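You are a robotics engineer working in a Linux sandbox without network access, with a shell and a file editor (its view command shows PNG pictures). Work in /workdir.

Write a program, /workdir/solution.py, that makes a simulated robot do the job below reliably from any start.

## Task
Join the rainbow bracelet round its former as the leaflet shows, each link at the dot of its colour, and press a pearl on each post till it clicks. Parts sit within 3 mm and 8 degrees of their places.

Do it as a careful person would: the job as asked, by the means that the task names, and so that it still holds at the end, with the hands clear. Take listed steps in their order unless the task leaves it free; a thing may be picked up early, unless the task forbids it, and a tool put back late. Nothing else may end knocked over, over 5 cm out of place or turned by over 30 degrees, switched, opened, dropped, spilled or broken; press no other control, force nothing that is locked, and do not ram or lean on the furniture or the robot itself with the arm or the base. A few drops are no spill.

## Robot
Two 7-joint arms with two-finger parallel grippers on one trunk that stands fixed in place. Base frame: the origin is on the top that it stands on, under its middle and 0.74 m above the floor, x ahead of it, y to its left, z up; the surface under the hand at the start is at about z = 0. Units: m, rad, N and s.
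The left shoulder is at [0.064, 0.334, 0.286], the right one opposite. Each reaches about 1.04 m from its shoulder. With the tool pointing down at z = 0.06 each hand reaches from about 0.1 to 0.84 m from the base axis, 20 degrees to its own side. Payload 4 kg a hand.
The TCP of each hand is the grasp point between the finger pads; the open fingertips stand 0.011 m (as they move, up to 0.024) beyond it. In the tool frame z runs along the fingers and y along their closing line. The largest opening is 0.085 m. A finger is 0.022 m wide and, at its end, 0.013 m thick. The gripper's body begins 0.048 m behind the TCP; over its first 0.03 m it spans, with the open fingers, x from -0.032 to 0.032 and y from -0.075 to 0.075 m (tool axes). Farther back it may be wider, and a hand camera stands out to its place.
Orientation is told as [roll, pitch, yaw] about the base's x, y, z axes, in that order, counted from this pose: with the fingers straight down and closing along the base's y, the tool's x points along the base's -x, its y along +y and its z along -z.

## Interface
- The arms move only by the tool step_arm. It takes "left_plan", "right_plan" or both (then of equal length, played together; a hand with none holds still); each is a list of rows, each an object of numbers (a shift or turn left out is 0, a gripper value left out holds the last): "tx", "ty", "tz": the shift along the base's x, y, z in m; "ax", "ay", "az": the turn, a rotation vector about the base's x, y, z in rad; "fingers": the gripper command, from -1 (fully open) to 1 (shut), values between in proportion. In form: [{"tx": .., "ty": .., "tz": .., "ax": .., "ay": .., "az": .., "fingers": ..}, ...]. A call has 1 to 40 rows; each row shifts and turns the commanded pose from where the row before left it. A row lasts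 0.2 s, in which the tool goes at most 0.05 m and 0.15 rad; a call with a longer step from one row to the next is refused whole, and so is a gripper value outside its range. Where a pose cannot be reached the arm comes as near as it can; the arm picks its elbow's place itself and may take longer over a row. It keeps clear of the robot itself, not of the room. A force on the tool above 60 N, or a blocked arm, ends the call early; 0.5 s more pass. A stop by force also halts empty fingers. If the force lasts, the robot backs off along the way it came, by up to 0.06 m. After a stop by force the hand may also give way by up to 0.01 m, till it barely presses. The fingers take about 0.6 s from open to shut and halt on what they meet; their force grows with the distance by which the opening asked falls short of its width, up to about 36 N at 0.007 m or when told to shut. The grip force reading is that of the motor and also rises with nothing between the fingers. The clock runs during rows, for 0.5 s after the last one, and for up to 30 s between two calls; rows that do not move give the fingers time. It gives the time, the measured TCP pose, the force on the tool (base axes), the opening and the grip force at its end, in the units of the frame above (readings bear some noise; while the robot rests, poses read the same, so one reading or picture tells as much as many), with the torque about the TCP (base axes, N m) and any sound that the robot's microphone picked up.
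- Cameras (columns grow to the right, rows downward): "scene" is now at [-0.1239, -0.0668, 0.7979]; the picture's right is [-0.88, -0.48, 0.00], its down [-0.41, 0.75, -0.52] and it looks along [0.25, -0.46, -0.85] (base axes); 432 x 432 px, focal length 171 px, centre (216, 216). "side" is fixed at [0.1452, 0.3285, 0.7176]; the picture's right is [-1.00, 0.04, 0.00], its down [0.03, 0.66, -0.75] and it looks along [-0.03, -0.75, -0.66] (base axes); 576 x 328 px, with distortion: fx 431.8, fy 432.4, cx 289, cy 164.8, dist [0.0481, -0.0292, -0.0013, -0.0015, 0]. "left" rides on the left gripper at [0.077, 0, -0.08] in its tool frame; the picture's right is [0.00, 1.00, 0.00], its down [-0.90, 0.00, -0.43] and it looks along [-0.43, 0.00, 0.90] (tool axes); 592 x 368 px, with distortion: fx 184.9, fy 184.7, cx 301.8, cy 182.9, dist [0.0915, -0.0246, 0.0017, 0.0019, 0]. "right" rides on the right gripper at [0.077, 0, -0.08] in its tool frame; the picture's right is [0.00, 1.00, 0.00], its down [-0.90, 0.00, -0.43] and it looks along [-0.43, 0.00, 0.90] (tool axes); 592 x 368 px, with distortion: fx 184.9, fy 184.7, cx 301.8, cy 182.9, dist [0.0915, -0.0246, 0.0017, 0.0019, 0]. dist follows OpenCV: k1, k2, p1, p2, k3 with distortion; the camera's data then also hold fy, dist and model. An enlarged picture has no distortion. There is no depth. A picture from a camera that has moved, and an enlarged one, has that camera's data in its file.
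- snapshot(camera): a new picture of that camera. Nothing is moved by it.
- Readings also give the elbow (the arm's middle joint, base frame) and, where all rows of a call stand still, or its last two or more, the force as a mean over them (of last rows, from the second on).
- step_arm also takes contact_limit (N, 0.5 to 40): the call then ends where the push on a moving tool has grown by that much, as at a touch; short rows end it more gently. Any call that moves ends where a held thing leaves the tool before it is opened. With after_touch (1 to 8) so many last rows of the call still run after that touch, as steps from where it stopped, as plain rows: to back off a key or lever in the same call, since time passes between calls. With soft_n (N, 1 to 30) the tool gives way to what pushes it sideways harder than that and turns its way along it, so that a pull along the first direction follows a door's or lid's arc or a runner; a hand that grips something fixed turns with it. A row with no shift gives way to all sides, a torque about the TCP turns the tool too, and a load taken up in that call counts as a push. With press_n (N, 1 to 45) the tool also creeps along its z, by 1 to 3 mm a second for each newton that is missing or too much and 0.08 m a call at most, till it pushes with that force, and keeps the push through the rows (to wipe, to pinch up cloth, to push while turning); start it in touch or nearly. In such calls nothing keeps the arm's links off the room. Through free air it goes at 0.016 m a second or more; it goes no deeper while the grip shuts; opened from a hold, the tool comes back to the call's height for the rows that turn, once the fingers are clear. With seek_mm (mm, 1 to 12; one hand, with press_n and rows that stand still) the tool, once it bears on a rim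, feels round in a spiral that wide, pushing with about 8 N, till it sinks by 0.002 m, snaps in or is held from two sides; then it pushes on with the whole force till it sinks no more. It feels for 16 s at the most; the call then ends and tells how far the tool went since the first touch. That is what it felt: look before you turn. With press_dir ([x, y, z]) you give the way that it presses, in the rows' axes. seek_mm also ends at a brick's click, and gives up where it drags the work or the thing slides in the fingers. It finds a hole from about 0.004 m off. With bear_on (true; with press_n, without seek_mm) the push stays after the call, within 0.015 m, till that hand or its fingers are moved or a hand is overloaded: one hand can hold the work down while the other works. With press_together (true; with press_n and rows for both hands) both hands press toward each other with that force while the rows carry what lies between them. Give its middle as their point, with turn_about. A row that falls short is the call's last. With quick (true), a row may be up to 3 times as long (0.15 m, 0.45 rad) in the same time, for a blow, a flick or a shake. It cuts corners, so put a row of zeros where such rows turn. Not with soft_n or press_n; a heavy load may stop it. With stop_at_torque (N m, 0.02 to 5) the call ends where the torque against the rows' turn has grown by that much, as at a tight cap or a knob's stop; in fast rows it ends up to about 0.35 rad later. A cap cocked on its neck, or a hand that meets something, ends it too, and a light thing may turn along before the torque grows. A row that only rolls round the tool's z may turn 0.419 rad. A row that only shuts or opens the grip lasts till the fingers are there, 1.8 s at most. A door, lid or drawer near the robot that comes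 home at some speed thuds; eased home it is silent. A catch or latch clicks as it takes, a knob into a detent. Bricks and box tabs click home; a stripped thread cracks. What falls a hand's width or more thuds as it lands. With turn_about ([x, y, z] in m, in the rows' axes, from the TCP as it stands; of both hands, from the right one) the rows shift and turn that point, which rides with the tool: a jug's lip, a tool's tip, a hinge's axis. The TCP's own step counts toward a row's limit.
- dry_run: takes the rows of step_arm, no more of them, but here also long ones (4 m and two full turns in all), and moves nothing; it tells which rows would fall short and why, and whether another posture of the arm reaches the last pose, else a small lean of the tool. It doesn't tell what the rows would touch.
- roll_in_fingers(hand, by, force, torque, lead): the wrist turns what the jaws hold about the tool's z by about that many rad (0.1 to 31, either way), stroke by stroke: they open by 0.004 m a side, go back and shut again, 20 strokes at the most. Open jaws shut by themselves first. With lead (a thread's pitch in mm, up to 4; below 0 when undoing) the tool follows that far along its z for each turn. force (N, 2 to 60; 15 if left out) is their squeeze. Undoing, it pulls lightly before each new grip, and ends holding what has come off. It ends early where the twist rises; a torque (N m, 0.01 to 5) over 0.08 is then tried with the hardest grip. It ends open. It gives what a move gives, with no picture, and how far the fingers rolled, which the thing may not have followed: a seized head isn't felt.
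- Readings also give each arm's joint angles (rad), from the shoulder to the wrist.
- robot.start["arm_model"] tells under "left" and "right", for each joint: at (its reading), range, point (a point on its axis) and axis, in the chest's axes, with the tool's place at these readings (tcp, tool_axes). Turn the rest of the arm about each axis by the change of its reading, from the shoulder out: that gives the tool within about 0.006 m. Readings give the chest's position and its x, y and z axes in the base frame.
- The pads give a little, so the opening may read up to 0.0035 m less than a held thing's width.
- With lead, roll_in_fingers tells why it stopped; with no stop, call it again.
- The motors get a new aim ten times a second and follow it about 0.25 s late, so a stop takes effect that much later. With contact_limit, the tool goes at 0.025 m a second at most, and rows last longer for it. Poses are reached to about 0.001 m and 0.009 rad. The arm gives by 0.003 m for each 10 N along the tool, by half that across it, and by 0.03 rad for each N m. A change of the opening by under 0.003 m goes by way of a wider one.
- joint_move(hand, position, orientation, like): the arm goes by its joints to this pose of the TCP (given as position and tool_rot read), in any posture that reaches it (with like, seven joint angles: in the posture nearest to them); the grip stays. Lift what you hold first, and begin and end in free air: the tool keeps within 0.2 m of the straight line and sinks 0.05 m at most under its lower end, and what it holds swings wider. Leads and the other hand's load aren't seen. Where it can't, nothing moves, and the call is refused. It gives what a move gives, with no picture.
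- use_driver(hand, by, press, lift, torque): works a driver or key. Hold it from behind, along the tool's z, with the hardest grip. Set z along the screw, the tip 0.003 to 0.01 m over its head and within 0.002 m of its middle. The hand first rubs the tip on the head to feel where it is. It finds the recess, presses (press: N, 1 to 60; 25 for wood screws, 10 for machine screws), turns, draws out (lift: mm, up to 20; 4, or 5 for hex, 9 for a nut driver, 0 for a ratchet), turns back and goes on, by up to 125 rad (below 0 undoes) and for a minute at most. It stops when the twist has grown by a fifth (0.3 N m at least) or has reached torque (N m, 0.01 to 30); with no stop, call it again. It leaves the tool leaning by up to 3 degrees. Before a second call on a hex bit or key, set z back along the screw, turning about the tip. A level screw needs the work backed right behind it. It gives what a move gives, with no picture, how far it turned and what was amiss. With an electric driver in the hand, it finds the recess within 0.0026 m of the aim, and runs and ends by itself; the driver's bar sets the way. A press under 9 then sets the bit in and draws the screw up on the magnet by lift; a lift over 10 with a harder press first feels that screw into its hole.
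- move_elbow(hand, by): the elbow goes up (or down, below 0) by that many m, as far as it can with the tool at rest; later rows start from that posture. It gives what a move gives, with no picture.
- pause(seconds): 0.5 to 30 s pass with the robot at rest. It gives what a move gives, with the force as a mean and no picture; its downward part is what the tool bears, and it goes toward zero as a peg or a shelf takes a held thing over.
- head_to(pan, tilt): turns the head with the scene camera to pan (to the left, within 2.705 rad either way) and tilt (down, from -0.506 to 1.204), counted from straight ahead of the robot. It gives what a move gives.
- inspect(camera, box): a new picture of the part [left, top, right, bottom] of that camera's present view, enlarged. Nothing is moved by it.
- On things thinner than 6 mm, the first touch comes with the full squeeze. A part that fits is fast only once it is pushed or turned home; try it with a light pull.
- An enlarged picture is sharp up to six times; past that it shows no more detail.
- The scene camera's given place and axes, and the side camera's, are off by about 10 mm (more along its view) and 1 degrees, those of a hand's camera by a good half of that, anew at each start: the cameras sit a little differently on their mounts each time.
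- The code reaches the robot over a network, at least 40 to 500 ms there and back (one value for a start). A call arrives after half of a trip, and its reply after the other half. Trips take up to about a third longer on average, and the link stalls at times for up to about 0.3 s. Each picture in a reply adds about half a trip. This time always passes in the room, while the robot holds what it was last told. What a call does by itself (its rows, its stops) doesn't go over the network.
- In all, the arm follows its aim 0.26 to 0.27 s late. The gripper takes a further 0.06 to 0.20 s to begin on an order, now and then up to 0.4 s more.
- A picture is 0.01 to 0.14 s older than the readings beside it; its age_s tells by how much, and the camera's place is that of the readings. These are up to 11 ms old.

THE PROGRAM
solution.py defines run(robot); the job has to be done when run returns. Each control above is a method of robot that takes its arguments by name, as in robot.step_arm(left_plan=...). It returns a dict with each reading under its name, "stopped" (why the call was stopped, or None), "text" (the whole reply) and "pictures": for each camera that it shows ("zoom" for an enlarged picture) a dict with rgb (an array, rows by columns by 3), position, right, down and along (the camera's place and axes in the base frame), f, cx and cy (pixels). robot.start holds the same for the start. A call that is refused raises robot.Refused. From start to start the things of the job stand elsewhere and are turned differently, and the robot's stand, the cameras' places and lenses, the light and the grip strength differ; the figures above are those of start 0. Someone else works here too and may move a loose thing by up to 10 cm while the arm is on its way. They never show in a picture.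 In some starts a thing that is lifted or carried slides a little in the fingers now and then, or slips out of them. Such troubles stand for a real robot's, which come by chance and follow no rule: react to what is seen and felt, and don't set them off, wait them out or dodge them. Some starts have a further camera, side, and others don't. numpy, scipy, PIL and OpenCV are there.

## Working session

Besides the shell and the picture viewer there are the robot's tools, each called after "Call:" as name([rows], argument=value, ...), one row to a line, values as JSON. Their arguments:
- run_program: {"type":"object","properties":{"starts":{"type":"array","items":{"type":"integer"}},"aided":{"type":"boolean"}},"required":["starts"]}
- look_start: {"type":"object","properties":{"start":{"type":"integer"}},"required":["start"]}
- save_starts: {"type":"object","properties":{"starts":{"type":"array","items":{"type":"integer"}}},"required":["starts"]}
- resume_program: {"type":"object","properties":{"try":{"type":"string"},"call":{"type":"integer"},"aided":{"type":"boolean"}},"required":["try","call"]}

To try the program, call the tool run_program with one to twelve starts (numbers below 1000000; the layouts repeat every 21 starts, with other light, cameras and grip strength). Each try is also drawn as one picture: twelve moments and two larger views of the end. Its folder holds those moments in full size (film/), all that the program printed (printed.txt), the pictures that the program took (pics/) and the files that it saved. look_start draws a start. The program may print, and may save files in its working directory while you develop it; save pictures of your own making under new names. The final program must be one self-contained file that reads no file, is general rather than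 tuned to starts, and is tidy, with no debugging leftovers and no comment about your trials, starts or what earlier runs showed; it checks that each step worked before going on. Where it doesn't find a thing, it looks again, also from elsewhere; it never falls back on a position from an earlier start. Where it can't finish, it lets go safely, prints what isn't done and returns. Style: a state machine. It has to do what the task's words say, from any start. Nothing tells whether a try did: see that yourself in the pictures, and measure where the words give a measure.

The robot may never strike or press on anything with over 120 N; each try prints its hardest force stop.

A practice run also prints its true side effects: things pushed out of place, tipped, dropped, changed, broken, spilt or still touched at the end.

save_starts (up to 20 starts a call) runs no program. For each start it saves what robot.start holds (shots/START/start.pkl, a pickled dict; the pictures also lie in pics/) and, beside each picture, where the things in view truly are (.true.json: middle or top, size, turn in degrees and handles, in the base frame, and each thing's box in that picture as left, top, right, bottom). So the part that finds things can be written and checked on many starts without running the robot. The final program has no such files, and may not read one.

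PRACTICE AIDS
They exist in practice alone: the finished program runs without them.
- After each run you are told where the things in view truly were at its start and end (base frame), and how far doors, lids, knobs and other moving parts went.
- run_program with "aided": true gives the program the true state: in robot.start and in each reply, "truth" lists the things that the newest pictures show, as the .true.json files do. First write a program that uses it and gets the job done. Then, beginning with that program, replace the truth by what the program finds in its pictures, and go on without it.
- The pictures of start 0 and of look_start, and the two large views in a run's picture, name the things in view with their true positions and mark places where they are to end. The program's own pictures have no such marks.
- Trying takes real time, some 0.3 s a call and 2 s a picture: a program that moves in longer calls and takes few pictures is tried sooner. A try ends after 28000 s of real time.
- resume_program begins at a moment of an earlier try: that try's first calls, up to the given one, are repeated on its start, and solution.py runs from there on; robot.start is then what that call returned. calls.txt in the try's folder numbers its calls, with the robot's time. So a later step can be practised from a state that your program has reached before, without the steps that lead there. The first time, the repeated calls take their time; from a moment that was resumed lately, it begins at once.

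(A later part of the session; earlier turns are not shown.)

```bash
cd /workdir; cat dev/src/25_arm.py dev/src/30_hand.py dev/src/40_scene.py
```

```text
# ---------------------------------------------------------------- the arm's kinematics

PARKED = (-2.2, 0.5, 0, 1.5, 0, 1.1)  # Swung back and outward; the last joint may stand as it likes.


class Arm:
    """Forward and inverse kinematics of one arm, for many postures at once."""

    def __init__(self, model, chest):
        self.known = np.array(model["at"])
        self.low, self.high = np.array(model["range"]).T
        self.points, self.axes = apply(chest, model["point"]), unit(np.array(model["axis"])) @ chest[:3, :3].T
        self.tool = chest @ pose(model["tcp"], rotation(Rotation.from_matrix(np.array(model["tool_axes"]).T).as_rotvec()))
        self.foot, self.shoulder = self.points[0] * [1, 1, 0], self.points[1]
        self.crossings = np.cross(np.eye(3), self.axes[:, None])
        self.fan = np.array([[azimuth, 0.5, 0, 1.5, 0, 1.1, 0] for azimuth in np.linspace(-3, 3, 25)])
        self.fan_tips = self.forward(self.fan)[0][:, :3, 3]
        self.parked_elbow = self.forward(np.array([[*PARKED, 0]]))[1][0, 3]

    def forward(self, joints):
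        """The tool's poses, and a point and the axis of each joint."""
        count = len(joints)
        axes, offset = np.broadcast_to(np.eye(3), (count, 3, 3)), np.zeros((count, 3))
        points, hinges = np.zeros((count, 7, 3)), np.zeros((count, 7, 3))
        for k, cross in enumerate(self.crossings):
            angle = (joints[:, k] - self.known[k])[:, None, None]
            points[:, k], hinges[:, k] = axes @ self.points[k] + offset, axes @ self.axes[k]
            axes = axes @ (np.eye(3) + np.sin(angle) * cross + (1 - np.cos(angle)) * (cross @ cross))
            offset = points[:, k] - axes @ self.points[k]
        tools = np.tile(np.eye(4), (count, 1, 1))
        tools[:, :3, :3], tools[:, :3, 3] = axes, offset
        return tools @ self.tool, points, hinges

    def slack(self, joints):
        """How far each joint is from its stops; the elbow's stop when stretched is counted as farther."""
        return np.minimum(joints - self.low + [0, 0, 0, 0.1, 0, 0, 0], self.high - joints)

    def follow(self, tools, joints, rounds=25, free=0):
        """Postures near the given ones that reach the poses, elbow high and off the stops; and which do."""
        joints = np.array(joints, float)
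        for step in range(rounds):
            reached, points, hinges = self.forward(joints)
            spin = Rotation.from_matrix(tools[:, :3, :3] @ reached[:, :3, :3].transpose(0, 2, 1)).as_rotvec()
            error = np.hstack([tools[:, :3, 3] - reached[:, :3, 3], 0.3 * spin])
            slope = np.concatenate([np.cross(hinges, reached[:, None, :3, 3] - points), 0.3 * hinges], 2)
            crowded = np.maximum(0.45 - self.slack(joints), 0) * np.sign(self.low + self.high - 2 * joints)
            wish = (0.8 * crowded * (step >= free) - 0.12 * joints * [0, 0, 1, 0, 0, 0, 0]) * (step < rounds - 4)
            wanted = error - np.einsum("nij,ni->nj", slope, wish)
            gram = slope.transpose(0, 2, 1) @ slope + 1e-4 * np.eye(6)
            change = wish + (slope @ np.linalg.solve(gram, wanted[..., None]))[..., 0]
            joints += change * np.minimum(1, 0.6 / (np.abs(change).max(1, keepdims=True) + 1e-9))
            if step < free:
                joints[:, 6] = wrap(joints[:, 6])
                joints[:, :6] = np.clip(joints[:, :6], self.low[:6] + 0.05, self.high[:6] - 0.05)
            else:
                joints = np.clip(joints, self.low + 0.05, self.high - 0.05)
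        return joints, norm(error) < 0.5 * MM

    def solve(self, tools):
        """The most natural posture for each pose, and its cost: high behind the robot, infinite out of reach."""
        wrists = tools[:, :3, 3] - 0.31 * tools[:, :3, 2]
        seeds = self.fan[norm(wrists[:, None, :2] - self.fan_tips[:, :2]).argmin(1)]
        seeds = np.concatenate([seeds + [0, 0, 0, 0, roll, 0, 0] for roll in (0, 1.4, -1.4)])
        joints, reached = self.follow(np.tile(tools, (3, 1, 1)), seeds, rounds=45, free=15)
        cost = (3 * np.maximum(0.45 - self.slack(joints), 0).sum(1) + 0.4 * np.abs(joints[:, 2]) + 0.1 * np.abs(joints[:, 4])
                + np.maximum(0.4 - np.abs(joints[:, 5]), 0))
        cost = np.where(reached & (np.abs(joints[:, 2]) < 1.5), cost, np.inf).reshape(3, -1)
        cost += 25 * np.maximum(self.foot[0] - 0.05 - wrists[:, 0], 0)
        return joints.reshape(3, -1, 7)[cost.argmin(0), np.arange(len(tools))], cost.min(0)


# ---------------------------------------------------------------- the hand

FULL_OPENING = 85.3 * MM
PAD_HALF_WIDTH, FINGER_THICKNESS = 11 * MM, 13 * MM
NO_LOAD = np.zeros((0, 3))
TOOL_DOWN = np.diag([-1.0, 1.0, -1.0])
CAMERA_AXES = np.array([[0, 1, 0], [-0.9025, 0, -0.4307], [-0.4307, 0, 0.9025]]).T


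class Hindered(Exception):
    """A step could not be made as it was planned."""


def tip_reach(opening):
    """How far the fingertips stand beyond the TCP; their linkage swings them forward as they shut."""
    return 11 * MM + np.sqrt((57.5 * MM) ** 2 - (37 * MM - (FULL_OPENING - opening) / 2) ** 2) - 44 * MM


def tool_axes(yaw, lean=0.0):
    """The tool pointing down, then leant about its closing line; above 0 it leans to its camera's side."""
    return rotation([0, 0, yaw]) @ TOOL_DOWN @ rotation([0, -lean, 0])


@functools.lru_cache(maxsize=64)
def hand_balls(opening, fine=False):
    """The hand and wrist in the tool frame, as centres and radii; the fingers are points on their surface."""
    reach, step = tip_reach(opening), 1 if fine else 3
    half = [(x * PAD_HALF_WIDTH / 3, opening / 2 + y * FINGER_THICKNESS / 3, reach - back * MM, 0)
            for x in range(-3, 4, step) for y in range(0, 4, step) for back in (0, 4, 8, 13, 19, 27, 36)[::step]
            if back == 0 or abs(x) == 3 or y in (0, 3)]
    half += [(0, opening / 2 + 0.017, reach - 0.046, 0.015), (0, opening / 4 + 0.032, -0.06, 0.024), (0.055, 0.028, -0.145, 0.025)]
    middle = [(0, 0, -0.088, 0.043 if fine else 0.054), (0, 0, -0.115, 0.043), (0.08, 0, -0.09, 0.022), (0.055, 0, -0.145, 0.027), (0, 0, -0.31, 0.062)]
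    middle += [(0, 0, z, 0.048) for z in np.linspace(-0.145, -0.28, 6)]
    balls = np.vstack([half, np.array(half) * [1, -1, 1, 1], middle])
    return balls[:, :3], balls[:, 3]


def hand_cover(tool, opening):
    """A test of which points the fingers and their linkage hide from an eye."""
    reach = tip_reach(opening)
    boxes = np.array([[[-PAD_HALF_WIDTH, opening / 2 + 0.3 * MM, reach - 0.06], [PAD_HALF_WIDTH, opening / 2 + FINGER_THICKNESS, reach]],
                      [[-0.02, opening / 2, -0.09], [0.02, opening / 2 + 0.035, reach - 0.038]],
                      [[-0.035, 0, -0.14], [0.035, 0.06, -0.048]]])

    def hidden(points, eye):
        points, eye = apply(inverse(tool), points), apply(inverse(tool), eye)
        covered = np.zeros(len(points), bool)
        for (low, high), mirror in itertools.product(boxes, ([1, 1, 1], [1, -1, 1])):
            ray = (eye - points) * mirror + 1e-12
            a, b = (low - points * mirror) / ray, (high - points * mirror) / ray
            covered |= np.maximum(np.minimum(a, b).max(1), 0) < np.minimum(np.maximum(a, b).min(1), 1)
        return covered

    return hidden


class Hand:
    """One arm with its gripper and camera. Both hands share the dict of the latest readings."""

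    def __init__(self, robot, side, readings):
        self.robot, self.side, self.readings = robot, side, readings
        self.arm = Arm(robot.start["arm_model"][side], pose(readings["chest position"], np.array(readings["chest axes"]).T))
        self.lens = robot.start["pictures"][side]
        self.mount, self.calibrated = np.zeros(6), False
        self.bias = np.zeros(3)
        self.camera_places = [apply(inverse(self.pose), self.lens["position"])]
        self.aim = self.pose
        self.grip_width = None
        self.heard, self.settled = "", False

    def _read(self, name):
        return np.array(self.readings[f"{self.side}_{name}"], float)

    @property
    def pose(self):
        axes = Rotation.from_euler("xyz", self._read("tool_rot")).as_matrix() @ TOOL_DOWN
        return pose(self._read("position") + self.bias, axes)

    @property
    def joints(self):
        return self._read("joint angles")

    @property
    def opening(self):
        return float(self._read("opening"))

    @property
    def camera_on_tool(self):
        return pose(np.mean(self.camera_places, 0), CAMERA_AXES)

    def _note(self, reply):
        self.readings.update(reply)
        self.settled = False
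        self.heard += " ".join(line for line in reply["text"].splitlines() if line.startswith("heard"))
        return reply["stopped"]

    def _arrive(self, goal, stopped):
        """Keep track of the commanded pose, from which rows start, and make sure of the grip."""
        miss, spin = difference(goal, self.pose)
        arrived = not stopped and norm(miss) < 4 * MM and norm(spin) < 0.04
        self.aim = pose(goal[:3, 3] + 0.4 * miss, rotation(0.4 * spin) @ goal[:3, :3]) if arrived else self.pose
        if self.grip_width is not None and abs(self.opening - self.grip_width) > 3 * MM:
            raise Hindered("the part has slipped from its grip")
        return arrived

    def _play(self, goals, length, **options):
        steps = [self.aim]
        for goal in goals:
            steps += interpolate(steps[-1], goal, length, 0.1)
        rows = [dict(zip(("tx", "ty", "tz", "ax", "ay", "az"), np.concatenate(difference(a, b)).tolist()))
                for a, b in zip(steps, steps[1:])] + [{}]
        stopped = None
        while rows and not stopped:
            stopped = self._note(self.robot.step_arm(**{f"{self.side}_plan": rows[:40]}, **options))
            rows = rows[40:]
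        return self._arrive(goals[-1], stopped), stopped

    def move(self, goal, length=15 * MM):
        """Go straight to a pose."""
        arrived, stopped = self._play([goal], length)
        if not arrived:
            raise Hindered(stopped or "the arm fell short")

    def rise(self, height):
        self.move(shift(z=height) @ self.aim)

    def feel(self, goals, force, length=4 * MM):
        """Go through poses till something pushes back that hard; tell whether the last was reached."""
        return self._play(goals, length, contact_limit=force)[0]

    def swing(self, postures):
        """Go through postures, by the joints."""
        for goal, joints in zip(self.arm.forward(np.array(postures))[0], postures):
            angles = Rotation.from_matrix(goal[:3, :3] @ TOOL_DOWN).as_euler("xyz")
            try:
                stopped = self._note(self.robot.joint_move(hand=self.side, position=(goal[:3, 3] - self.bias).tolist(),
                                                           orientation=angles.tolist(), like=joints.tolist()))
            except self.robot.Refused:
                self.move(goal, 30 * MM)
                continue
            if not self._arrive(goal, stopped):
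                raise Hindered(stopped or "the arm fell short")

    def rest(self, seconds=0.5):
        self._note(self.robot.pause(seconds=seconds))
        self.settled = True

    def open(self, opening):
        self.grip_width = None
        command = float(np.clip(1 - 2 * opening / FULL_OPENING, -1, 1))
        self._note(self.robot.step_arm(**{f"{self.side}_plan": [{"fingers": command}, {}, {}]}))

    def grip(self):
        self.open(0.0)
        self.grip_width, self.heard = self.opening, ""

    def look(self, point=None, span=0.0):
        """A picture; with a point, enlarged so that about span metres round it fit in its height."""
        if not self.settled:
            self.rest()
        if point is None:
            reply = self.robot.snapshot(camera=self.side)
        else:
            camera = self.pose @ self.camera_on_tool
            plain = View(dict(self.lens, **dict(zip(("right", "down", "along", "position"), camera[:3].T))), self.mount)
            reply = self.robot.inspect(camera=self.side, box=plain.box_round(point, span))
        self.readings.update(reply)
        view = View(reply["pictures"][self.side if point is None else "zoom"], self.mount)
        if not self.calibrated:
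            self.camera_places.append(apply(inverse(self.pose), view.told[:3, 3] + self.bias))
        view.tool = view.told @ inverse(self.camera_on_tool)
        view.screens.append(hand_cover(view.tool, self.opening))
        # The pictures tell where things are, so the hand's pose is counted from its camera's.
        offset = view.tool[:3, 3] - self.pose[:3, 3]
        self.bias, self.aim = self.bias + offset, shift(*offset) @ self.aim
        return view


# ---------------------------------------------------------------- what stands on the table

class Part:
    """A link or a pearl. Its pose is None while its place isn't known."""

    def __init__(self, kind, place=None):
        self.kind, self.shape, self.pose, self.seated = kind, shape_of(kind), place, False

    @property
    def middle(self):
        return apply(self.pose, self.shape.middle)

    def hides(self, points, eye):
        """Which points lie behind this part, as seen from the eye."""
        rays, covered = unit(eye - points), np.zeros(len(points), bool)
        along = ((self.middle - points) * rays).sum(1)
        near = norm(points + rays * along[:, None] - self.middle) < self.shape.radius
        steps = np.maximum(along[near, None] + np.linspace(-1, 1, 25) * self.shape.radius, 0.6 * MM)
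        sight = apply(inverse(self.pose), points[near, None] + rays[near, None] * steps[..., None])
        covered[near] = self.shape.distance(sight).min(1) < -0.1 * MM
        return covered


class Scene:
    """All that is known to be in the way, as signed distances."""

    def __init__(self, hands):
        self.hands, self.former, self.leaflet = hands, None, None
        self.links = {colour: Part(colour) for colour in RING_COLOURS}
        self.pearls = [Part("pearl") for _ in RING_COLOURS]
        self.parts = [*self.links.values(), *self.pearls]
        self.bare_table = np.zeros((0, 3))

    @property
    def known_parts(self):
        return [part for part in self.parts if part.pose is not None]

    @property
    def centre(self):
        return self.former[:3, 3]

    @property
    def table(self):
        """The table's height, as the working hand's camera tells it."""
        return self.former[2, 3] - DISC_HEIGHT

    def forget_loose_parts(self):
        for part in self.parts:
            if not part.seated:
                part.pose = None

    def post_near(self, point):
        """The tip of the seated post that is nearest to a point."""
        tips = np.vstack([apply(link.pose, POST_LINK.joints + POST_HEIGHT * UP)
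                          for link in self.links.values() if link.seated and link.shape is POST_LINK])
        return tips[norm((tips - point)[:, :2]).argmin()]

    def on_posts(self, kind, seat):
        """The seat of a part that goes over posts, moved to where these posts stand."""
        if kind in POST_COLOURS:
            return seat
        holes = apply(seat, np.zeros((1, 3)) if kind == "pearl" else HOLE_LINK.joints)
        tips = np.array([self.post_near(hole) for hole in holes])
        yaw = 0.0 if kind == "pearl" else bearing(tips[1] - tips[0]) - bearing(holes[1] - holes[0])
        return pose((*tips.mean(0)[:2], seat[2, 3]), rotation(yaw * UP) @ seat[:3, :3])

    def free_spots(self, part):
        """A few places on the bare table, well apart, where a part can be put down and picked up again."""
        spots = self.bare_table[self.tall_distance(self.bare_table + 0.03 * UP) > 0.05]
        for other in self.known_parts:
            if other is not part:
                spots = spots[norm(spots - other.middle) > 0.07]
        roomy = np.minimum(self.tall_distance(spots + 0.15 * UP), 0.12)
        chosen = []
        for spot in spots[np.argsort(0.2 * norm(spots - self.centre) + 0.2 * norm(spots - part.middle) - roomy)]:
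            if all(norm(spot - other) > 0.06 for other in chosen):
                chosen.append(spot)
        return chosen[:7]

    def robot_distance(self, points, mover=None):
        """To the mast, to both arms' feet and shoulders, and to the arm that is parked while the mover works."""
        gaps = [cylinder_distance(points, np.zeros(2), 0.057, 0, 0.045),
                box_distance(points, np.array([0, 0, 0.068]), np.array([0.083, 0.035, 0.038])),
                capsule_distance(points, np.array([0.035, 0, 0.09]), np.array([-0.16, 0, 0.72]), 0.025),
                norm(points - [-0.16, 0, 0.78]) - 0.12]
        for hand in self.hands:
            gaps += [cylinder_distance(points, hand.arm.foot, 0.047, 0, 0.3), norm(points - hand.arm.shoulder) - 0.066,
                     box_distance(points, hand.arm.foot + [-0.04, 0, 0.06], np.array([0.03, 0.04, 0.06]))]
            if hand is not mover:
                gaps.append(capsule_distance(points, hand.arm.shoulder, hand.arm.parked_elbow, 0.062))
        return np.min(gaps, axis=0)

    def leaflet_distance(self, points):
        """To the leaflet on its stand; as long as it hasn't been found, it may be anywhere."""
        if self.leaflet is None:
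            return points[..., 2] - LEAFLET_HEIGHT
        local, sizes = apply(inverse(self.leaflet), points), np.array([LEAFLET_DEPTH, LEAFLET_WIDTH, LEAFLET_HEIGHT])
        before_face = local[..., 2] * np.sin(LEAFLET_LEAN) - local[..., 0] * np.cos(LEAFLET_LEAN)
        return np.maximum(before_face, box_distance(local, sizes * [0.5, 0, 0.5], sizes / 2))

    def tall_distance(self, points, mover=None):
        return np.minimum(self.robot_distance(points, mover) - 2 * MM, self.leaflet_distance(points) - 14 * MM)

    def low_distance(self, points, without=None):
        """To the table, the former and the parts."""
        gaps = np.minimum(points[..., 2], cylinder_distance(points, self.centre, DISC_RADIUS, 0, self.former[2, 3]))
        gaps = np.minimum(gaps, cylinder_distance(points, self.centre, BOSS_RADIUS, 0, self.former[2, 3] + BOSS_HEIGHT))
        for part in self.known_parts:
            near = norm(points - part.middle) < part.shape.radius + 0.03
            if part is not without and near.any():
                gaps[near] = np.minimum(gaps[near], part.shape.distance(apply(inverse(part.pose), points[near])))
        return gaps

    def headroom(self, points):
        """To the layer in which loose parts may stand, and to the bracelet."""
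        gaps = points[..., 2] - POST_HEIGHT - FELT_HEIGHT
        if self.former is None:
            return gaps
        return np.minimum(gaps, cylinder_distance(points, self.centre, DISC_RADIUS, 0, BRACELET_TOP))

    def arm_gaps(self, hand, joints):
        """How far the upper arm and the forearm are from everything, in each posture."""
        _, points, _ = hand.arm.forward(joints)
        shoulder, elbow, wrist = points[:, [1]], points[:, [3]], points[:, [5]]
        balls = np.hstack([shoulder + (elbow - shoulder) * np.linspace(0.45, 1, 6)[:, None],
                           elbow + (wrist - elbow) * np.linspace(0.15, 1, 6)[:, None]])
        return np.minimum(self.tall_distance(balls, hand), self.headroom(balls)).min(1) - 0.06

    def working_gaps(self, hand, tools, opening, without):
        """For poses down among the parts: how far the hand is from the low things, and from the tall ones."""
        centres, radii = hand_balls(round(opening, 4), fine=True)
        low = (self.low_distance(carried(tools, centres), without) - radii).min(1)
        centres, radii = hand_balls(round(opening, 4))
        return low, (self.tall_distance(carried(tools, centres), hand) - radii).min(1)

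    def travel_gaps(self, hand, joints, load=NO_LOAD):
        """How far the arm, its hand and the load's points (tool frame) are from everything, in each posture."""
        centres, radii = hand_balls(round(hand.opening, 3))
        points = carried(hand.arm.forward(joints)[0], np.vstack([centres, load]))
        gaps = np.minimum(self.tall_distance(points, hand), self.headroom(points)) - np.r_[radii, np.zeros(len(load))]
        return np.minimum(gaps.min(1), self.arm_gaps(hand, joints))

    def in_sight(self, eyes, points, mover=None):
        """Whether neither the robot nor the leaflet stands between eyes and points."""
        eyes, points = np.broadcast_arrays(eyes, points)
        lines = points[..., None, :] + (eyes - points)[..., None, :] * np.linspace(0.02, 0.8, 30)[:, None]
        gaps = self.robot_distance(lines, mover)
        if self.leaflet is not None:
            gaps = np.minimum(gaps, self.leaflet_distance(lines))
        return gaps.min(-1) > 0
```

```bash
cd /workdir; cat dev/src/50_planner.py
```

```text
# ---------------------------------------------------------------- planning

GRIP_PLAY, RELEASE_PLAY = 12 * MM, 8 * MM
LEAST_GAP, TRAVEL_GAP = 1.0 * MM, 12 * MM
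CHANGE_COST = 1.0
LEANS = np.arange(-60, 61, 10) * DEG

Hold = namedtuple("Hold", "grip tool cost")
# Where a part goes, how far over that it is let go, what it costs, and whether that is its seat in the bracelet.
Goal = namedtuple("Goal", "pose drop cost is_seat")
# A way to move a part: the grip, the part's pose in the tool frame, and the postures over the pick and the goal.
Transfer = namedtuple("Transfer", "hand part grip held goal pick_joints goal_joints cost")


def holds(shape, place):
    """All the ways to close the fingers on a part that lies in that pose."""
    upright, floor = tilt(place) < 25 * DEG, apply(place, shape.corners)[:, 2].min()
    for grip, spin in itertools.product(shape.grips, np.arange(0, 360, 30 if shape is PEARL else 180) * DEG):
        closing, point = place[:3, :3] @ rotation([0, 0, spin]) @ grip.axis, apply(place, grip.point)
        if abs(closing[2]) > 0.35 or (upright and grip.low is None):
            continue
        down = unit(closing * closing[2] - UP)
        side = np.cross(closing, down)
        depth = grip.point[2] - grip.low if upright else min(point[2] - floor - 1.6 * MM, 6 * MM)
        for lean, (aside, higher) in itertools.product(LEANS, grip.variants):
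            # The pad's lowest corner goes where the pad's width, at the level of the point, is centred on it.
            sign, slope, level = np.copysign(1, lean), np.tan(abs(lean)) + 1e-6, depth - higher * MM
            behind, ahead = level * slope, min(level / slope, 2 * PAD_HALF_WIDTH / np.cos(lean) - level * slope)
            corner = point + level * down + side * (sign * (ahead - behind) / 2 + aside * MM)
            axes = np.column_stack([side, closing, down]) @ rotation([0, -lean, 0])
            tool = pose(corner - axes @ [sign * PAD_HALF_WIDTH, 0, tip_reach(grip.width)], axes)
            yield Hold(grip, tool, grip.cost + 0.4 * abs(lean + 25 * DEG) + 0.12 * (abs(aside) + 2 * higher))


def raised(tools, height):
    return tools + np.multiply.outer(height, shift(z=1) - np.eye(4))


class Planner:
    """Chooses grips, viewpoints and ways that keep clear of all that the scene holds."""

    def __init__(self, scene):
        self.scene = scene

    def hover(self, hand, tool, load=NO_LOAD):
        """The pose, raised to where the hand and its load (points in the tool frame) may travel."""
        centres, radii = hand_balls(round(hand.opening, 3))
        lowest = (apply(tool, np.vstack([centres, load]))[:, 2] - np.r_[radii, np.zeros(len(load))]).min()
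        over_former = norm((tool[:3, 3] - self.scene.centre)[:2]) < DISC_RADIUS + 0.06
        level = (BRACELET_TOP if over_former else POST_HEIGHT + FELT_HEIGHT) + TRAVEL_GAP + 2 * MM
        return shift(z=max(level - lowest, 0)) @ tool

    def way_over(self, hand, tool, joints, load=NO_LOAD):
        """A way to the hover over a working pose, in a posture like the given one."""
        return self.route(hand, hand.arm.follow(self.hover(hand, tool, load)[None], joints[None])[0][0], load)

    def assess(self, hand, tools, openings, part, least=LEAST_GAP):
        """The cost of each working pose, infinite where it can't be taken, and the posture a little over it."""
        _, first, same = np.unique(np.round(np.c_[tools.reshape(-1, 16), openings], 4) + 0.0, axis=0,
                                   return_index=True, return_inverse=True)
        tools, openings = tools[first], openings[first]
        cost, joints = np.full(len(tools), np.inf), np.zeros((len(tools), 7))
        low, tall = np.full((2, len(tools)), np.inf)
        for opening, height in itertools.product(np.unique(openings), (0, 8 * MM, 20 * MM, 50 * MM)):
            chosen = (openings == opening) & (np.minimum(low, tall) > least) & (tools[:, 2, 2] < -0.4)
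            if chosen.any():
                gaps = self.scene.working_gaps(hand, raised(tools[chosen], height), opening, part)
                low[chosen], tall[chosen] = np.minimum([low[chosen], tall[chosen]], gaps)
        free = np.flatnonzero((np.minimum(low, tall) > least) & np.isfinite(low))
        if len(free):
            below, posture = hand.arm.solve(tools[free])
            joints[free], reached = hand.arm.follow(raised(tools[free], 50 * MM), below)
            tall[free] = np.min([tall[free], self.scene.arm_gaps(hand, below), self.scene.arm_gaps(hand, joints[free])], axis=0)
            tight = np.exp(-low[free] / (2 * MM)) + np.exp(-tall[free] / (10 * MM))
            cost[free] = np.where(reached & (tall[free] > least), posture + 1.2 * tight, np.inf)
        return cost[same.ravel()], joints[same.ravel()]

    def grasps(self, hand, part, shunned=()):
        """The holds that the hand can take, the best first, each with its cost and posture."""
        options = list(holds(part.shape, part.pose))
        if not options:
            return []
        tools = np.array([hold.tool for hold in options])
        costs, joints = self.assess(hand, tools, np.array([hold.grip.width + GRIP_PLAY for hold in options]), part)
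        costs += [hold.cost for hold in options] + 0.08 * np.abs(joints - hand.joints).max(1)
        for tool in shunned:
            costs += 1.5 * (norm(tools[:, :3, 3] - tool[:3, 3]) < 20 * MM) * (np.abs(tools - tool)[:, :3, :3].max((1, 2)) < 0.25)
        return [(options[k], costs[k], joints[k]) for k in np.argsort(costs) if np.isfinite(costs[k])]

    def transfer(self, hand, part, grasps, goals, least=LEAST_GAP):
        """The best way to bring a part to one of the goals with one of the grasps; None if there is none."""
        pairs = list(itertools.product(grasps[:max(1500 // max(len(goals), 1), 16)], goals))
        if not pairs:
            return None
        puts = np.array([shift(z=goal.drop) @ goal.pose @ inverse(part.pose) @ hold.tool for (hold, _, _), goal in pairs])
        total, joints = self.assess(hand, puts, np.array([hold.grip.width + RELEASE_PLAY for (hold, _, _), _ in pairs]), part, least)
        total += [cost + goal.cost + 0.2 * np.abs(start - end).max() for ((_, cost, start), goal), end in zip(pairs, joints)]
        best = total.argmin()
        (hold, _, pick_joints), goal = pairs[best]
        if np.isinf(total[best]):
            return None
        return Transfer(hand, part, hold.grip, inverse(hold.tool) @ part.pose, goal, pick_joints, joints[best], total[best])

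    def stopovers(self, hand, part, seats):
        """Goals on free spots of the table, from which the hand can bring the part to its seat with a new grip."""
        options = [(hold, seat) for seat in seats[:2] for hold in holds(part.shape, seat.pose)]
        tools = np.array([shift(z=seat.drop) @ hold.tool for hold, seat in options])
        costs = self.assess(hand, tools, np.array([hold.grip.width + RELEASE_PLAY for hold, _ in options]), part)[0]
        costs += [hold.cost + seat.cost for hold, seat in options]
        chosen = []
        for k in np.argsort(costs):
            if np.isfinite(costs[k]) and all(np.abs(tools[k] - tools[other])[:3, :3].max() > 0.3 for other in chosen):
                chosen.append(k)
        places = [pose(spot, rotation([0, 0, yaw])) for spot in self.scene.free_spots(part) for yaw in np.arange(12) * 30 * DEG]
        totals = np.full(len(places), np.inf)
        for k in chosen[:3] if places else ():
            hold, seat = options[k]
            picks = np.array(places) @ inverse(seat.pose) @ hold.tool
            totals = np.minimum(totals, costs[k] + self.assess(hand, picks, np.full(len(picks), hold.grip.width + GRIP_PLAY), part)[0])
        return [Goal(places[k], 0.0, totals[k], False) for k in np.argsort(totals)[:60] if np.isfinite(totals[k])]

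    def choose(self, hands, parts, seats, shunned):
        """The best next move toward one of the seats: straight there, or to where it can be gripped anew.

        The first of the hands is at work; the other costs more, as they have to change places.
        """
        @functools.lru_cache(maxsize=None)
        def grasps(hand, part):
            return self.grasps(hand, part, shunned)

        def moves():
            for hand, part in itertools.product(hands, parts):
                yield self.transfer(hand, part, grasps(hand, part), seats), CHANGE_COST * (hand is not hands[0])
            for part, last in itertools.product(parts[:2], hands):
                stopovers = self.stopovers(last, part, seats)
                for first in hands:
                    changes = (first is not hands[0]) + (last is not first)
                    yield self.transfer(first, part, grasps(first, part), stopovers), CHANGE_COST * changes

        best, least, content = None, np.inf, 2.0
        for move, extra in moves():
            if move and move.cost + extra < least:
                best, least = move, move.cost + extra
            content += 1.0 / len(parts)
            if least < content:
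                break
        return best

    def way_to_look(self, hand, target, distance, radius=0.0, unlike=()):
        """A way to where the camera sees a target of that radius, turned unlike earlier poses; or None."""
        ray = np.array([-np.sin(18 * DEG), 0, np.cos(18 * DEG)])
        turns = list(itertools.product(np.arange(12) * 30 * DEG, np.array([-20, 0, -40, 15, -60]) * DEG, (1.0, 1.3)))
        tools = np.array([pose(target, tool_axes(yaw, lean)) @ shift(*-(hand.camera_on_tool[:3, 3] + ray * distance * farther))
                          for yaw, lean, farther in turns])
        joints, cost = hand.arm.solve(tools)
        eyes = carried(tools, hand.camera_on_tool[None, :3, 3])
        rim = target + polar(radius, np.arange(8) * 45 * DEG)
        hidden = 1 - self.scene.in_sight(eyes, np.vstack([rim, [target] * 4]), hand).mean(1)
        cost += 6 * hidden + [0.8 * abs(lean + 18 * DEG) + 3 * (farther - 1) for _, lean, farther in turns]
        cost += 0.3 * np.abs(joints - hand.joints).max(1)
        for tool in unlike:
            cost += 4 * np.maximum(1 - Rotation.from_matrix(tools[:, :3, :3] @ tool[:3, :3].T).magnitude() / (70 * DEG), 0)
        cost[(self.scene.travel_gaps(hand, joints) < TRAVEL_GAP) | (hidden > 0.6)] = np.inf
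        for best in np.argsort(cost)[:min(4, np.isfinite(cost).sum())]:
            with contextlib.suppress(Hindered):
                return self.route(hand, joints[best])
        return None

    def route(self, hand, goal_joints, load=NO_LOAD):
        """Postures on a free way to the given one; from each to the next all joints move evenly."""
        ends = np.array([hand.joints, goal_joints])
        end_tools, end_gaps = hand.arm.forward(ends)[0], self.scene.travel_gaps(hand, ends, load)

        def clear(joints):
            away = norm(hand.arm.forward(joints)[0][:, None, :3, 3] - end_tools[:, :3, 3])
            needed = np.minimum((end_gaps - 2 * MM + 0.1 * away).min(1), TRAVEL_GAP)
            return self.scene.travel_gaps(hand, joints, load) >= needed

        def detours():
            tools = [shift(z=height) @ tool for tool in end_tools for height in (0.02, 0.05, 0.1, 0.2, 0.3)]
            tools += [tool @ shift(z=-back) for tool in end_tools for back in (0.06, 0.15)]
            seeds = list(np.repeat(ends, 5, axis=0)) + list(np.repeat(ends, 2, axis=0))
            for share in (0.0, 0.25, 0.5, 0.75, 1.0):
                seed, place = np.array([1 - share, share]) @ ends, np.array([1 - share, share]) @ end_tools[:, :3, 3]
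                for twist, height, aside in itertools.product({0.0, share, 1.0}, (0.01, 0.08, 0.2, 0.33),
                                                              [np.zeros(3), *polar([0.06, 0.14] * 4, np.arange(8) * 45 * DEG)]):
                    seeds.append(np.r_[seed[:6], np.array([1 - twist, twist]) @ ends[:, 6]])
                    tools.append(pose(place + aside + height * UP, hand.arm.forward(seeds[-1][None])[0][0, :3, :3]))
            joints, reached = hand.arm.follow(np.array(tools), seeds)
            return joints[reached & clear(joints)]

        @functools.lru_cache(maxsize=None)
        def passable(a, b):
            return clear(np.linspace(nodes[a], nodes[b], int(np.abs(nodes[b] - nodes[a]).max() / 0.02) + 2)).all()

        nodes = ends
        if not passable(0, 1):
            nodes = np.vstack([ends, detours()])
        tips = hand.arm.forward(nodes)[0][:, :3, 3]
        turns, moves = np.abs(nodes[:, None] - nodes).max(2), norm(tips[:, None] - tips)
        legs = turns + 2 * moves + 0.2 * (turns > 0)
        # A load is carried low, so that it has not far to fall.
        climb = 15 * bool(len(load)) * np.maximum(tips[:, 2] - end_tools[:, 2, 3].max(), 0)
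        lengths = legs[0][:, None] + legs + legs[1] + np.maximum.outer(climb, climb)
        first, last = (clear(np.linspace(end, nodes, 8).reshape(-1, 7)).reshape(8, -1).all(0) for end in ends)
        lengths[~np.outer(first, last)] = np.inf
        ways = np.argsort(lengths, axis=None)[:np.isfinite(lengths).sum()]
        for way in ways[np.unique(np.geomspace(1, len(ways), 400).astype(int)) - 1] if len(ways) else ():
            a, b = divmod(way, len(nodes))
            if passable(0, a) and passable(b, 1) and passable(a, b):
                return [joints for m, n in ((0, a), (a, b), (b, 1)) if m != n
                        for joints in np.linspace(nodes[m], nodes[n], int(max(turns[m, n] / 1.6, moves[m, n] / 0.22)) + 2)[1:]]
        raise Hindered("there is no free way")
```

```bash
cd /workdir; cat dev/src/60_job.py
```

```text
# ---------------------------------------------------------------- the job

CLEAR_HEIGHT = 0.34
TOUCH_FORCE, CLICK_FORCES = 4.0, (14.0, 25.0)
MOST_ATTEMPTS, MOST_TROUBLES = 12, 40
# Where a part is aimed on each further try to set it over its posts or pins.
TRIALS = np.array([(0, 0, 0), (0, 0, 0), *polar(0.9 * MM, np.array([0, 180, 90, 270]) * DEG)])

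Step = namedtuple("Step", "name kind seat")


class Job:
    """The state machine. Each state is a method that does one thing, checks it, and returns the next state."""

    def __init__(self, robot):
        readings = dict(robot.start)
        self.robot, self.hands = robot, [Hand(robot, side, readings) for side in ("left", "right")]
        self.scene = Scene(self.hands)
        self.planner = Planner(self.scene)
        self.lookout = Lookout(robot, self.scene, self.planner)
        self.rough_centre, self.formers = None, {}
        self.step = self.transfer = None
        self.bracelet_views, self.shunned = [], []
        self.attempts, self.troubles, self.trial = Counter(), 0, 0

    def run(self):
        state = self.get_ready
        while state:
            try:
                state = state()
            except (Hindered, self.robot.Refused) as trouble:
                print(f"{state.__name__}: {trouble}")
                self.troubles += 1
                state = self.recover if self.troubles < MOST_TROUBLES + 3 else None
        left = [step.name for step in self.open_steps()] if self.scene.former is not None else ["the former wasn't found"]
        print("Not done: " + ", ".join(left) if left else "The bracelet is finished.")

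    @property
    def hand(self):
        """The hand at work; the other is parked."""
        return self.hands[0]

    @property
    def load(self):
        return apply(self.transfer.held, self.transfer.part.shape.corners[::3])

    def steps(self):
        """The leaflet's steps. Of the posts, those in the tightest corner get their pearls first."""
        former = self.scene.former
        posts = sorted(enumerate(pearl_seats(former), 1), key=lambda post: self.scene.tall_distance(post[1][:3, 3]).round(2))
        return ([Step(f"{colour} link", colour, seat_of(former, colour)) for colour in ("red", *LEAFLET_ORDER)]
                + [Step(f"pearl {number}", "pearl", seat) for number, seat in posts])

    def seated_in(self, step):
        return [part for part in self.scene.known_parts
                if part.seated and part.kind == step.kind and mismatch(part, step.seat)[0] < 12 * MM]

    def open_steps(self):
        return [step for step in self.steps() if not self.seated_in(step)]

    def loose_parts(self):
        return [part for part in self.scene.parts if part.kind == self.step.kind and not part.seated]

    def seats(self):
        """The ways in which the part of this step can be left in its seat."""
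        kind, seat = self.step.kind, self.scene.on_posts(self.step.kind, self.step.seat)
        if kind == "pearl":
            return [Goal(seat @ turn(z=yaw), 0.0, 0.0, True) for yaw in np.arange(12) * 30 * DEG]
        # Fingers on a hole link's ends have to let go over its neighbours; it then slides down the posts.
        return [Goal(seat, drop, 30 * drop, True) for drop in ((0.0,) if kind in POST_COLOURS else (0.0, 11.5 * MM))]

    def park(self, hand):
        hand.swing(self.planner.route(hand, np.r_[PARKED, hand.joints[6]]))

    # ---- states: getting ready

    def get_ready(self):
        """Raise both hands, find the former with the head, and park the arm that stands nearer to it."""
        for hand in self.hands:
            if hand.pose[2, 3] < CLEAR_HEIGHT:
                hand.rise(CLEAR_HEIGHT - hand.pose[2, 3])
        self.rough_centre = self.lookout.scan_for_former()
        if self.rough_centre is None:
            for hand in self.hands:
                self.park(hand)
            self.rough_centre = self.lookout.scan_for_former()
        if self.rough_centre is None:
            return None
        self.hands.sort(key=lambda hand: -norm(hand.arm.foot - self.rough_centre))
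        self.park(self.hands[1])
        return self.take_over

    def take_over(self):
        """Let the working hand measure the former, once, and see the scene as its camera does."""
        scene, hand = self.scene, self.hand
        if not hand.calibrated:
            self.formers[hand] = self.lookout.calibrate(hand, self.rough_centre)
            if not hand.calibrated:
                raise Hindered("the former's dots could not be measured")
        earlier, scene.former, self.bracelet_views = scene.former, self.formers[hand], []
        if earlier is None:
            starter = scene.links["red"]
            starter.pose, starter.seated = seat_of(scene.former, "red"), True
            return self.choose
        for part in scene.known_parts:
            part.pose = scene.former @ inverse(earlier) @ part.pose
        return self.choose

    def change_hands(self):
        self.park(self.hand)
        self.hands.reverse()
        return self.take_over

    # ---- states: moving one part

    def choose(self):
        """Plan the next move for the first step that is still open."""
        steps = self.open_steps()
        links = [step for step in steps if step.kind != "pearl"]
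        steps = [step for step in links[:1] or steps if self.attempts[step.name] < MOST_ATTEMPTS]
        if not steps or self.troubles >= MOST_TROUBLES:
            return self.check_all
        self.step = steps[0]
        self.attempts[self.step.name] += 1
        parts = sorted((part for part in self.loose_parts() if part.pose is not None),
                       key=lambda part: norm(part.middle - self.step.seat[:3, 3]))
        self.transfer = self.planner.choose(self.hands, parts, self.seats(), self.shunned) if parts else None
        if self.transfer is None:
            return self.search
        return self.approach if self.transfer.hand is self.hand else self.change_hands

    def search(self):
        self.scene.forget_loose_parts()
        self.hand.open(FULL_OPENING)
        self.lookout.search(self.hand, self.loose_parts())
        return self.choose

    def approach(self):
        """Bring the open fingers over the part and see whether it still lies as planned."""
        hand, part = self.hand, self.transfer.part
        hand.open(self.transfer.grip.width + GRIP_PLAY)
        hand.swing(self.planner.way_over(hand, part.pose @ inverse(self.transfer.held), self.transfer.pick_joints))
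        planned, part.pose = part.pose, self.lookout.find_again(hand, part)
        if part.pose is None:
            return self.search
        return self.pick if mismatch(part, planned)[0] < 3.5 * MM else self.choose

    def pick(self):
        hand, part, grip = self.hand, self.transfer.part, self.transfer.grip
        tool = part.pose @ inverse(self.transfer.held)
        over = shift(z=-6 * MM) @ self.planner.hover(hand, tool)
        if hand.feel([over, tool], TOUCH_FORCE):
            hand.grip()
            if -3 * MM < hand.opening - grip.width < 1.5 * MM:
                hand.move(self.planner.hover(hand, tool, self.load), 8 * MM)
                self.trial = 0
                return self.carry
            hand.open(grip.width + GRIP_PLAY)
        self.shunned.append(tool)
        raise Hindered(f"the fingers did not close on the {part.kind} part as planned")

    def carry(self):
        hand, transfer = self.hand, self.transfer
        tool = shift(z=transfer.goal.drop) @ transfer.goal.pose @ inverse(transfer.held)
        hand.swing(self.planner.way_over(hand, tool, transfer.goal_joints, self.load))
        return self.align

    def align(self):
        """See how the part sits in the fingers and where the posts stand, and aim accordingly."""
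        hand, scene, (_, part, grip, held, goal, *_) = self.hand, self.scene, self.transfer
        held = self.lookout.find_in_fingers(hand, part, held)
        if held is None:
            return self.let_go
        part.pose = hand.pose @ held
        if goal.is_seat and part.shape is not POST_LINK:
            view = hand.look(scene.centre + LINK_HEIGHT * UP, 0.12)
            view.screens.append(Part(part.kind, part.pose).hides)
            self.lookout.measure_seated(self.bracelet_views + [view], [scene.links[colour] for colour in POST_COLOURS])
            goal = goal._replace(pose=scene.on_posts(part.kind, goal.pose))
        as_held = [(Hold(grip, hand.pose, 0.0), 0.0, hand.joints)]
        transfer = self.planner.transfer(hand, part, as_held, [goal], 0.0)
        if transfer:
            self.transfer = transfer
            return self.set_down
        transfer = (self.planner.transfer(hand, part, as_held, self.seats())
                    or self.planner.transfer(hand, part, as_held, self.planner.stopovers(hand, part, self.seats())))
        self.transfer = transfer or self.transfer._replace(held=held)
        return self.carry if transfer else self.let_go

    def set_down(self):
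        """Lower the part by touch. How deep it gets tells whether it has gone over its posts or pins."""
        hand, held, goal = self.hand, self.transfer.held, self.transfer.goal
        tool = shift(*TRIALS[self.trial] + goal.drop * UP) @ goal.pose @ inverse(held)
        over = self.planner.hover(hand, tool, self.load)
        self.bracelet_views = []
        hand.feel([shift(z=-6 * MM) @ over, shift(z=0 if goal.drop else -4 * MM) @ tool], TOUCH_FORCE, 2.5 * MM)
        short = hand.pose[2, 3] - tool[2, 3]
        if goal.is_seat and self.step.kind == "pearl":
            done = short < 4 * MM and self.press_till_click()
        else:
            done = short < (1.8 * MM if goal.is_seat else 4 * MM)
        if done:
            return self.release
        hand.move(over, 6 * MM)
        self.trial += 1
        return self.align if self.trial < len(TRIALS) else self.let_go

    def press_till_click(self):
        hand = self.hand
        for force in CLICK_FORCES:
            if "snap" not in hand.heard:
                hand.feel([shift(z=-force * 0.8 * MM) @ hand.aim], force, 2 * MM)
        return "snap" in hand.heard

    def release(self):
        hand, (_, part, grip, held, goal, *_) = self.hand, self.transfer
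        hand.open(grip.width + RELEASE_PLAY)
        part.pose, part.seated = goal.pose, goal.is_seat
        hand.move(self.planner.hover(hand, hand.aim), 6 * MM)
        return self.inspect if goal.is_seat else self.choose

    # ---- states: checking and recovering

    def misplaced(self, views):
        """The parts of the bracelet that these pictures don't show in their seats."""
        seated = [(part, step.seat) for step in self.steps() for part in self.seated_in(step)]
        unseen = self.lookout.measure_seated(views, [part for part, _ in seated])
        return [part for part, seat in seated
                if part in unseen or np.any(np.array(mismatch(part, seat)) > (3 * MM, 1.5 * MM))]

    def inspect(self):
        self.bracelet_views = [self.hand.look(self.scene.centre + LINK_HEIGHT * UP, 0.12)]
        return self.inspect_closely if self.transfer.part in self.misplaced(self.bracelet_views) else self.choose

    def inspect_closely(self):
        """Look at the bracelet from two sides; what isn't in its seat counts as a loose part again."""
        hand, centre = self.hand, self.scene.centre + LINK_HEIGHT * UP
        hand.open(FULL_OPENING)
        self.bracelet_views = [hand.look(centre, 0.12) for _ in self.lookout.views_round(hand, centre, (0.19, 0.19), 0.05)]
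        for part in self.misplaced(self.bracelet_views):
            print(f"the {part.kind} part isn't in its seat")
            part.pose, part.seated = None, False
        return self.choose

    def recover(self):
        """After a step that failed: get the fingers free, and look at everything anew."""
        hand = self.hand
        hand.rest()
        if self.scene.former is None:
            return self.get_ready
        if not hand.calibrated:
            return self.take_over
        if hand.grip_width is not None and hand.opening > 3 * MM:
            return self.let_go
        hand.grip_width = None
        hand.move(self.planner.hover(hand, hand.aim), 6 * MM)
        self.scene.forget_loose_parts()
        return self.inspect_closely

    def let_go(self):
        """Put whatever the fingers hold gently down on the bare table."""
        hand, part = self.hand, self.transfer.part
        hand.grip_width = hand.opening
        hand.move(self.planner.hover(hand, hand.aim, self.load), 6 * MM)
        part.pose = hand.pose @ self.transfer.held
        places = [resting(part.shape, shift(*spot - part.middle) @ part.pose, self.scene.table) for spot in self.scene.free_spots(part)]
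        as_held = [(Hold(self.transfer.grip, hand.pose, 0.0), 0.0, hand.joints)]
        transfer = self.planner.transfer(hand, part, as_held, [Goal(place, 5 * MM, 0.0, False) for place in places], 0.0)
        if transfer:
            hand.swing(self.planner.way_over(hand, transfer.goal.pose @ inverse(transfer.held), transfer.goal_joints, self.load))
        hand.feel([shift(z=-hand.pose[2, 3]) @ hand.aim], TOUCH_FORCE, 3 * MM)
        hand.open(hand.opening + RELEASE_PLAY)
        return self.recover

    def check_all(self):
        """Look over the finished work once more, then take the hand away."""
        before = len(self.open_steps())
        self.inspect_closely()
        if len(self.open_steps()) > before and self.troubles < MOST_TROUBLES:
            return self.choose
        next(self.lookout.views_round(self.hand, self.scene.centre, (0.4, 0.3), 0.0), None)
        return None


def run(robot):
    Job(robot).run()
```

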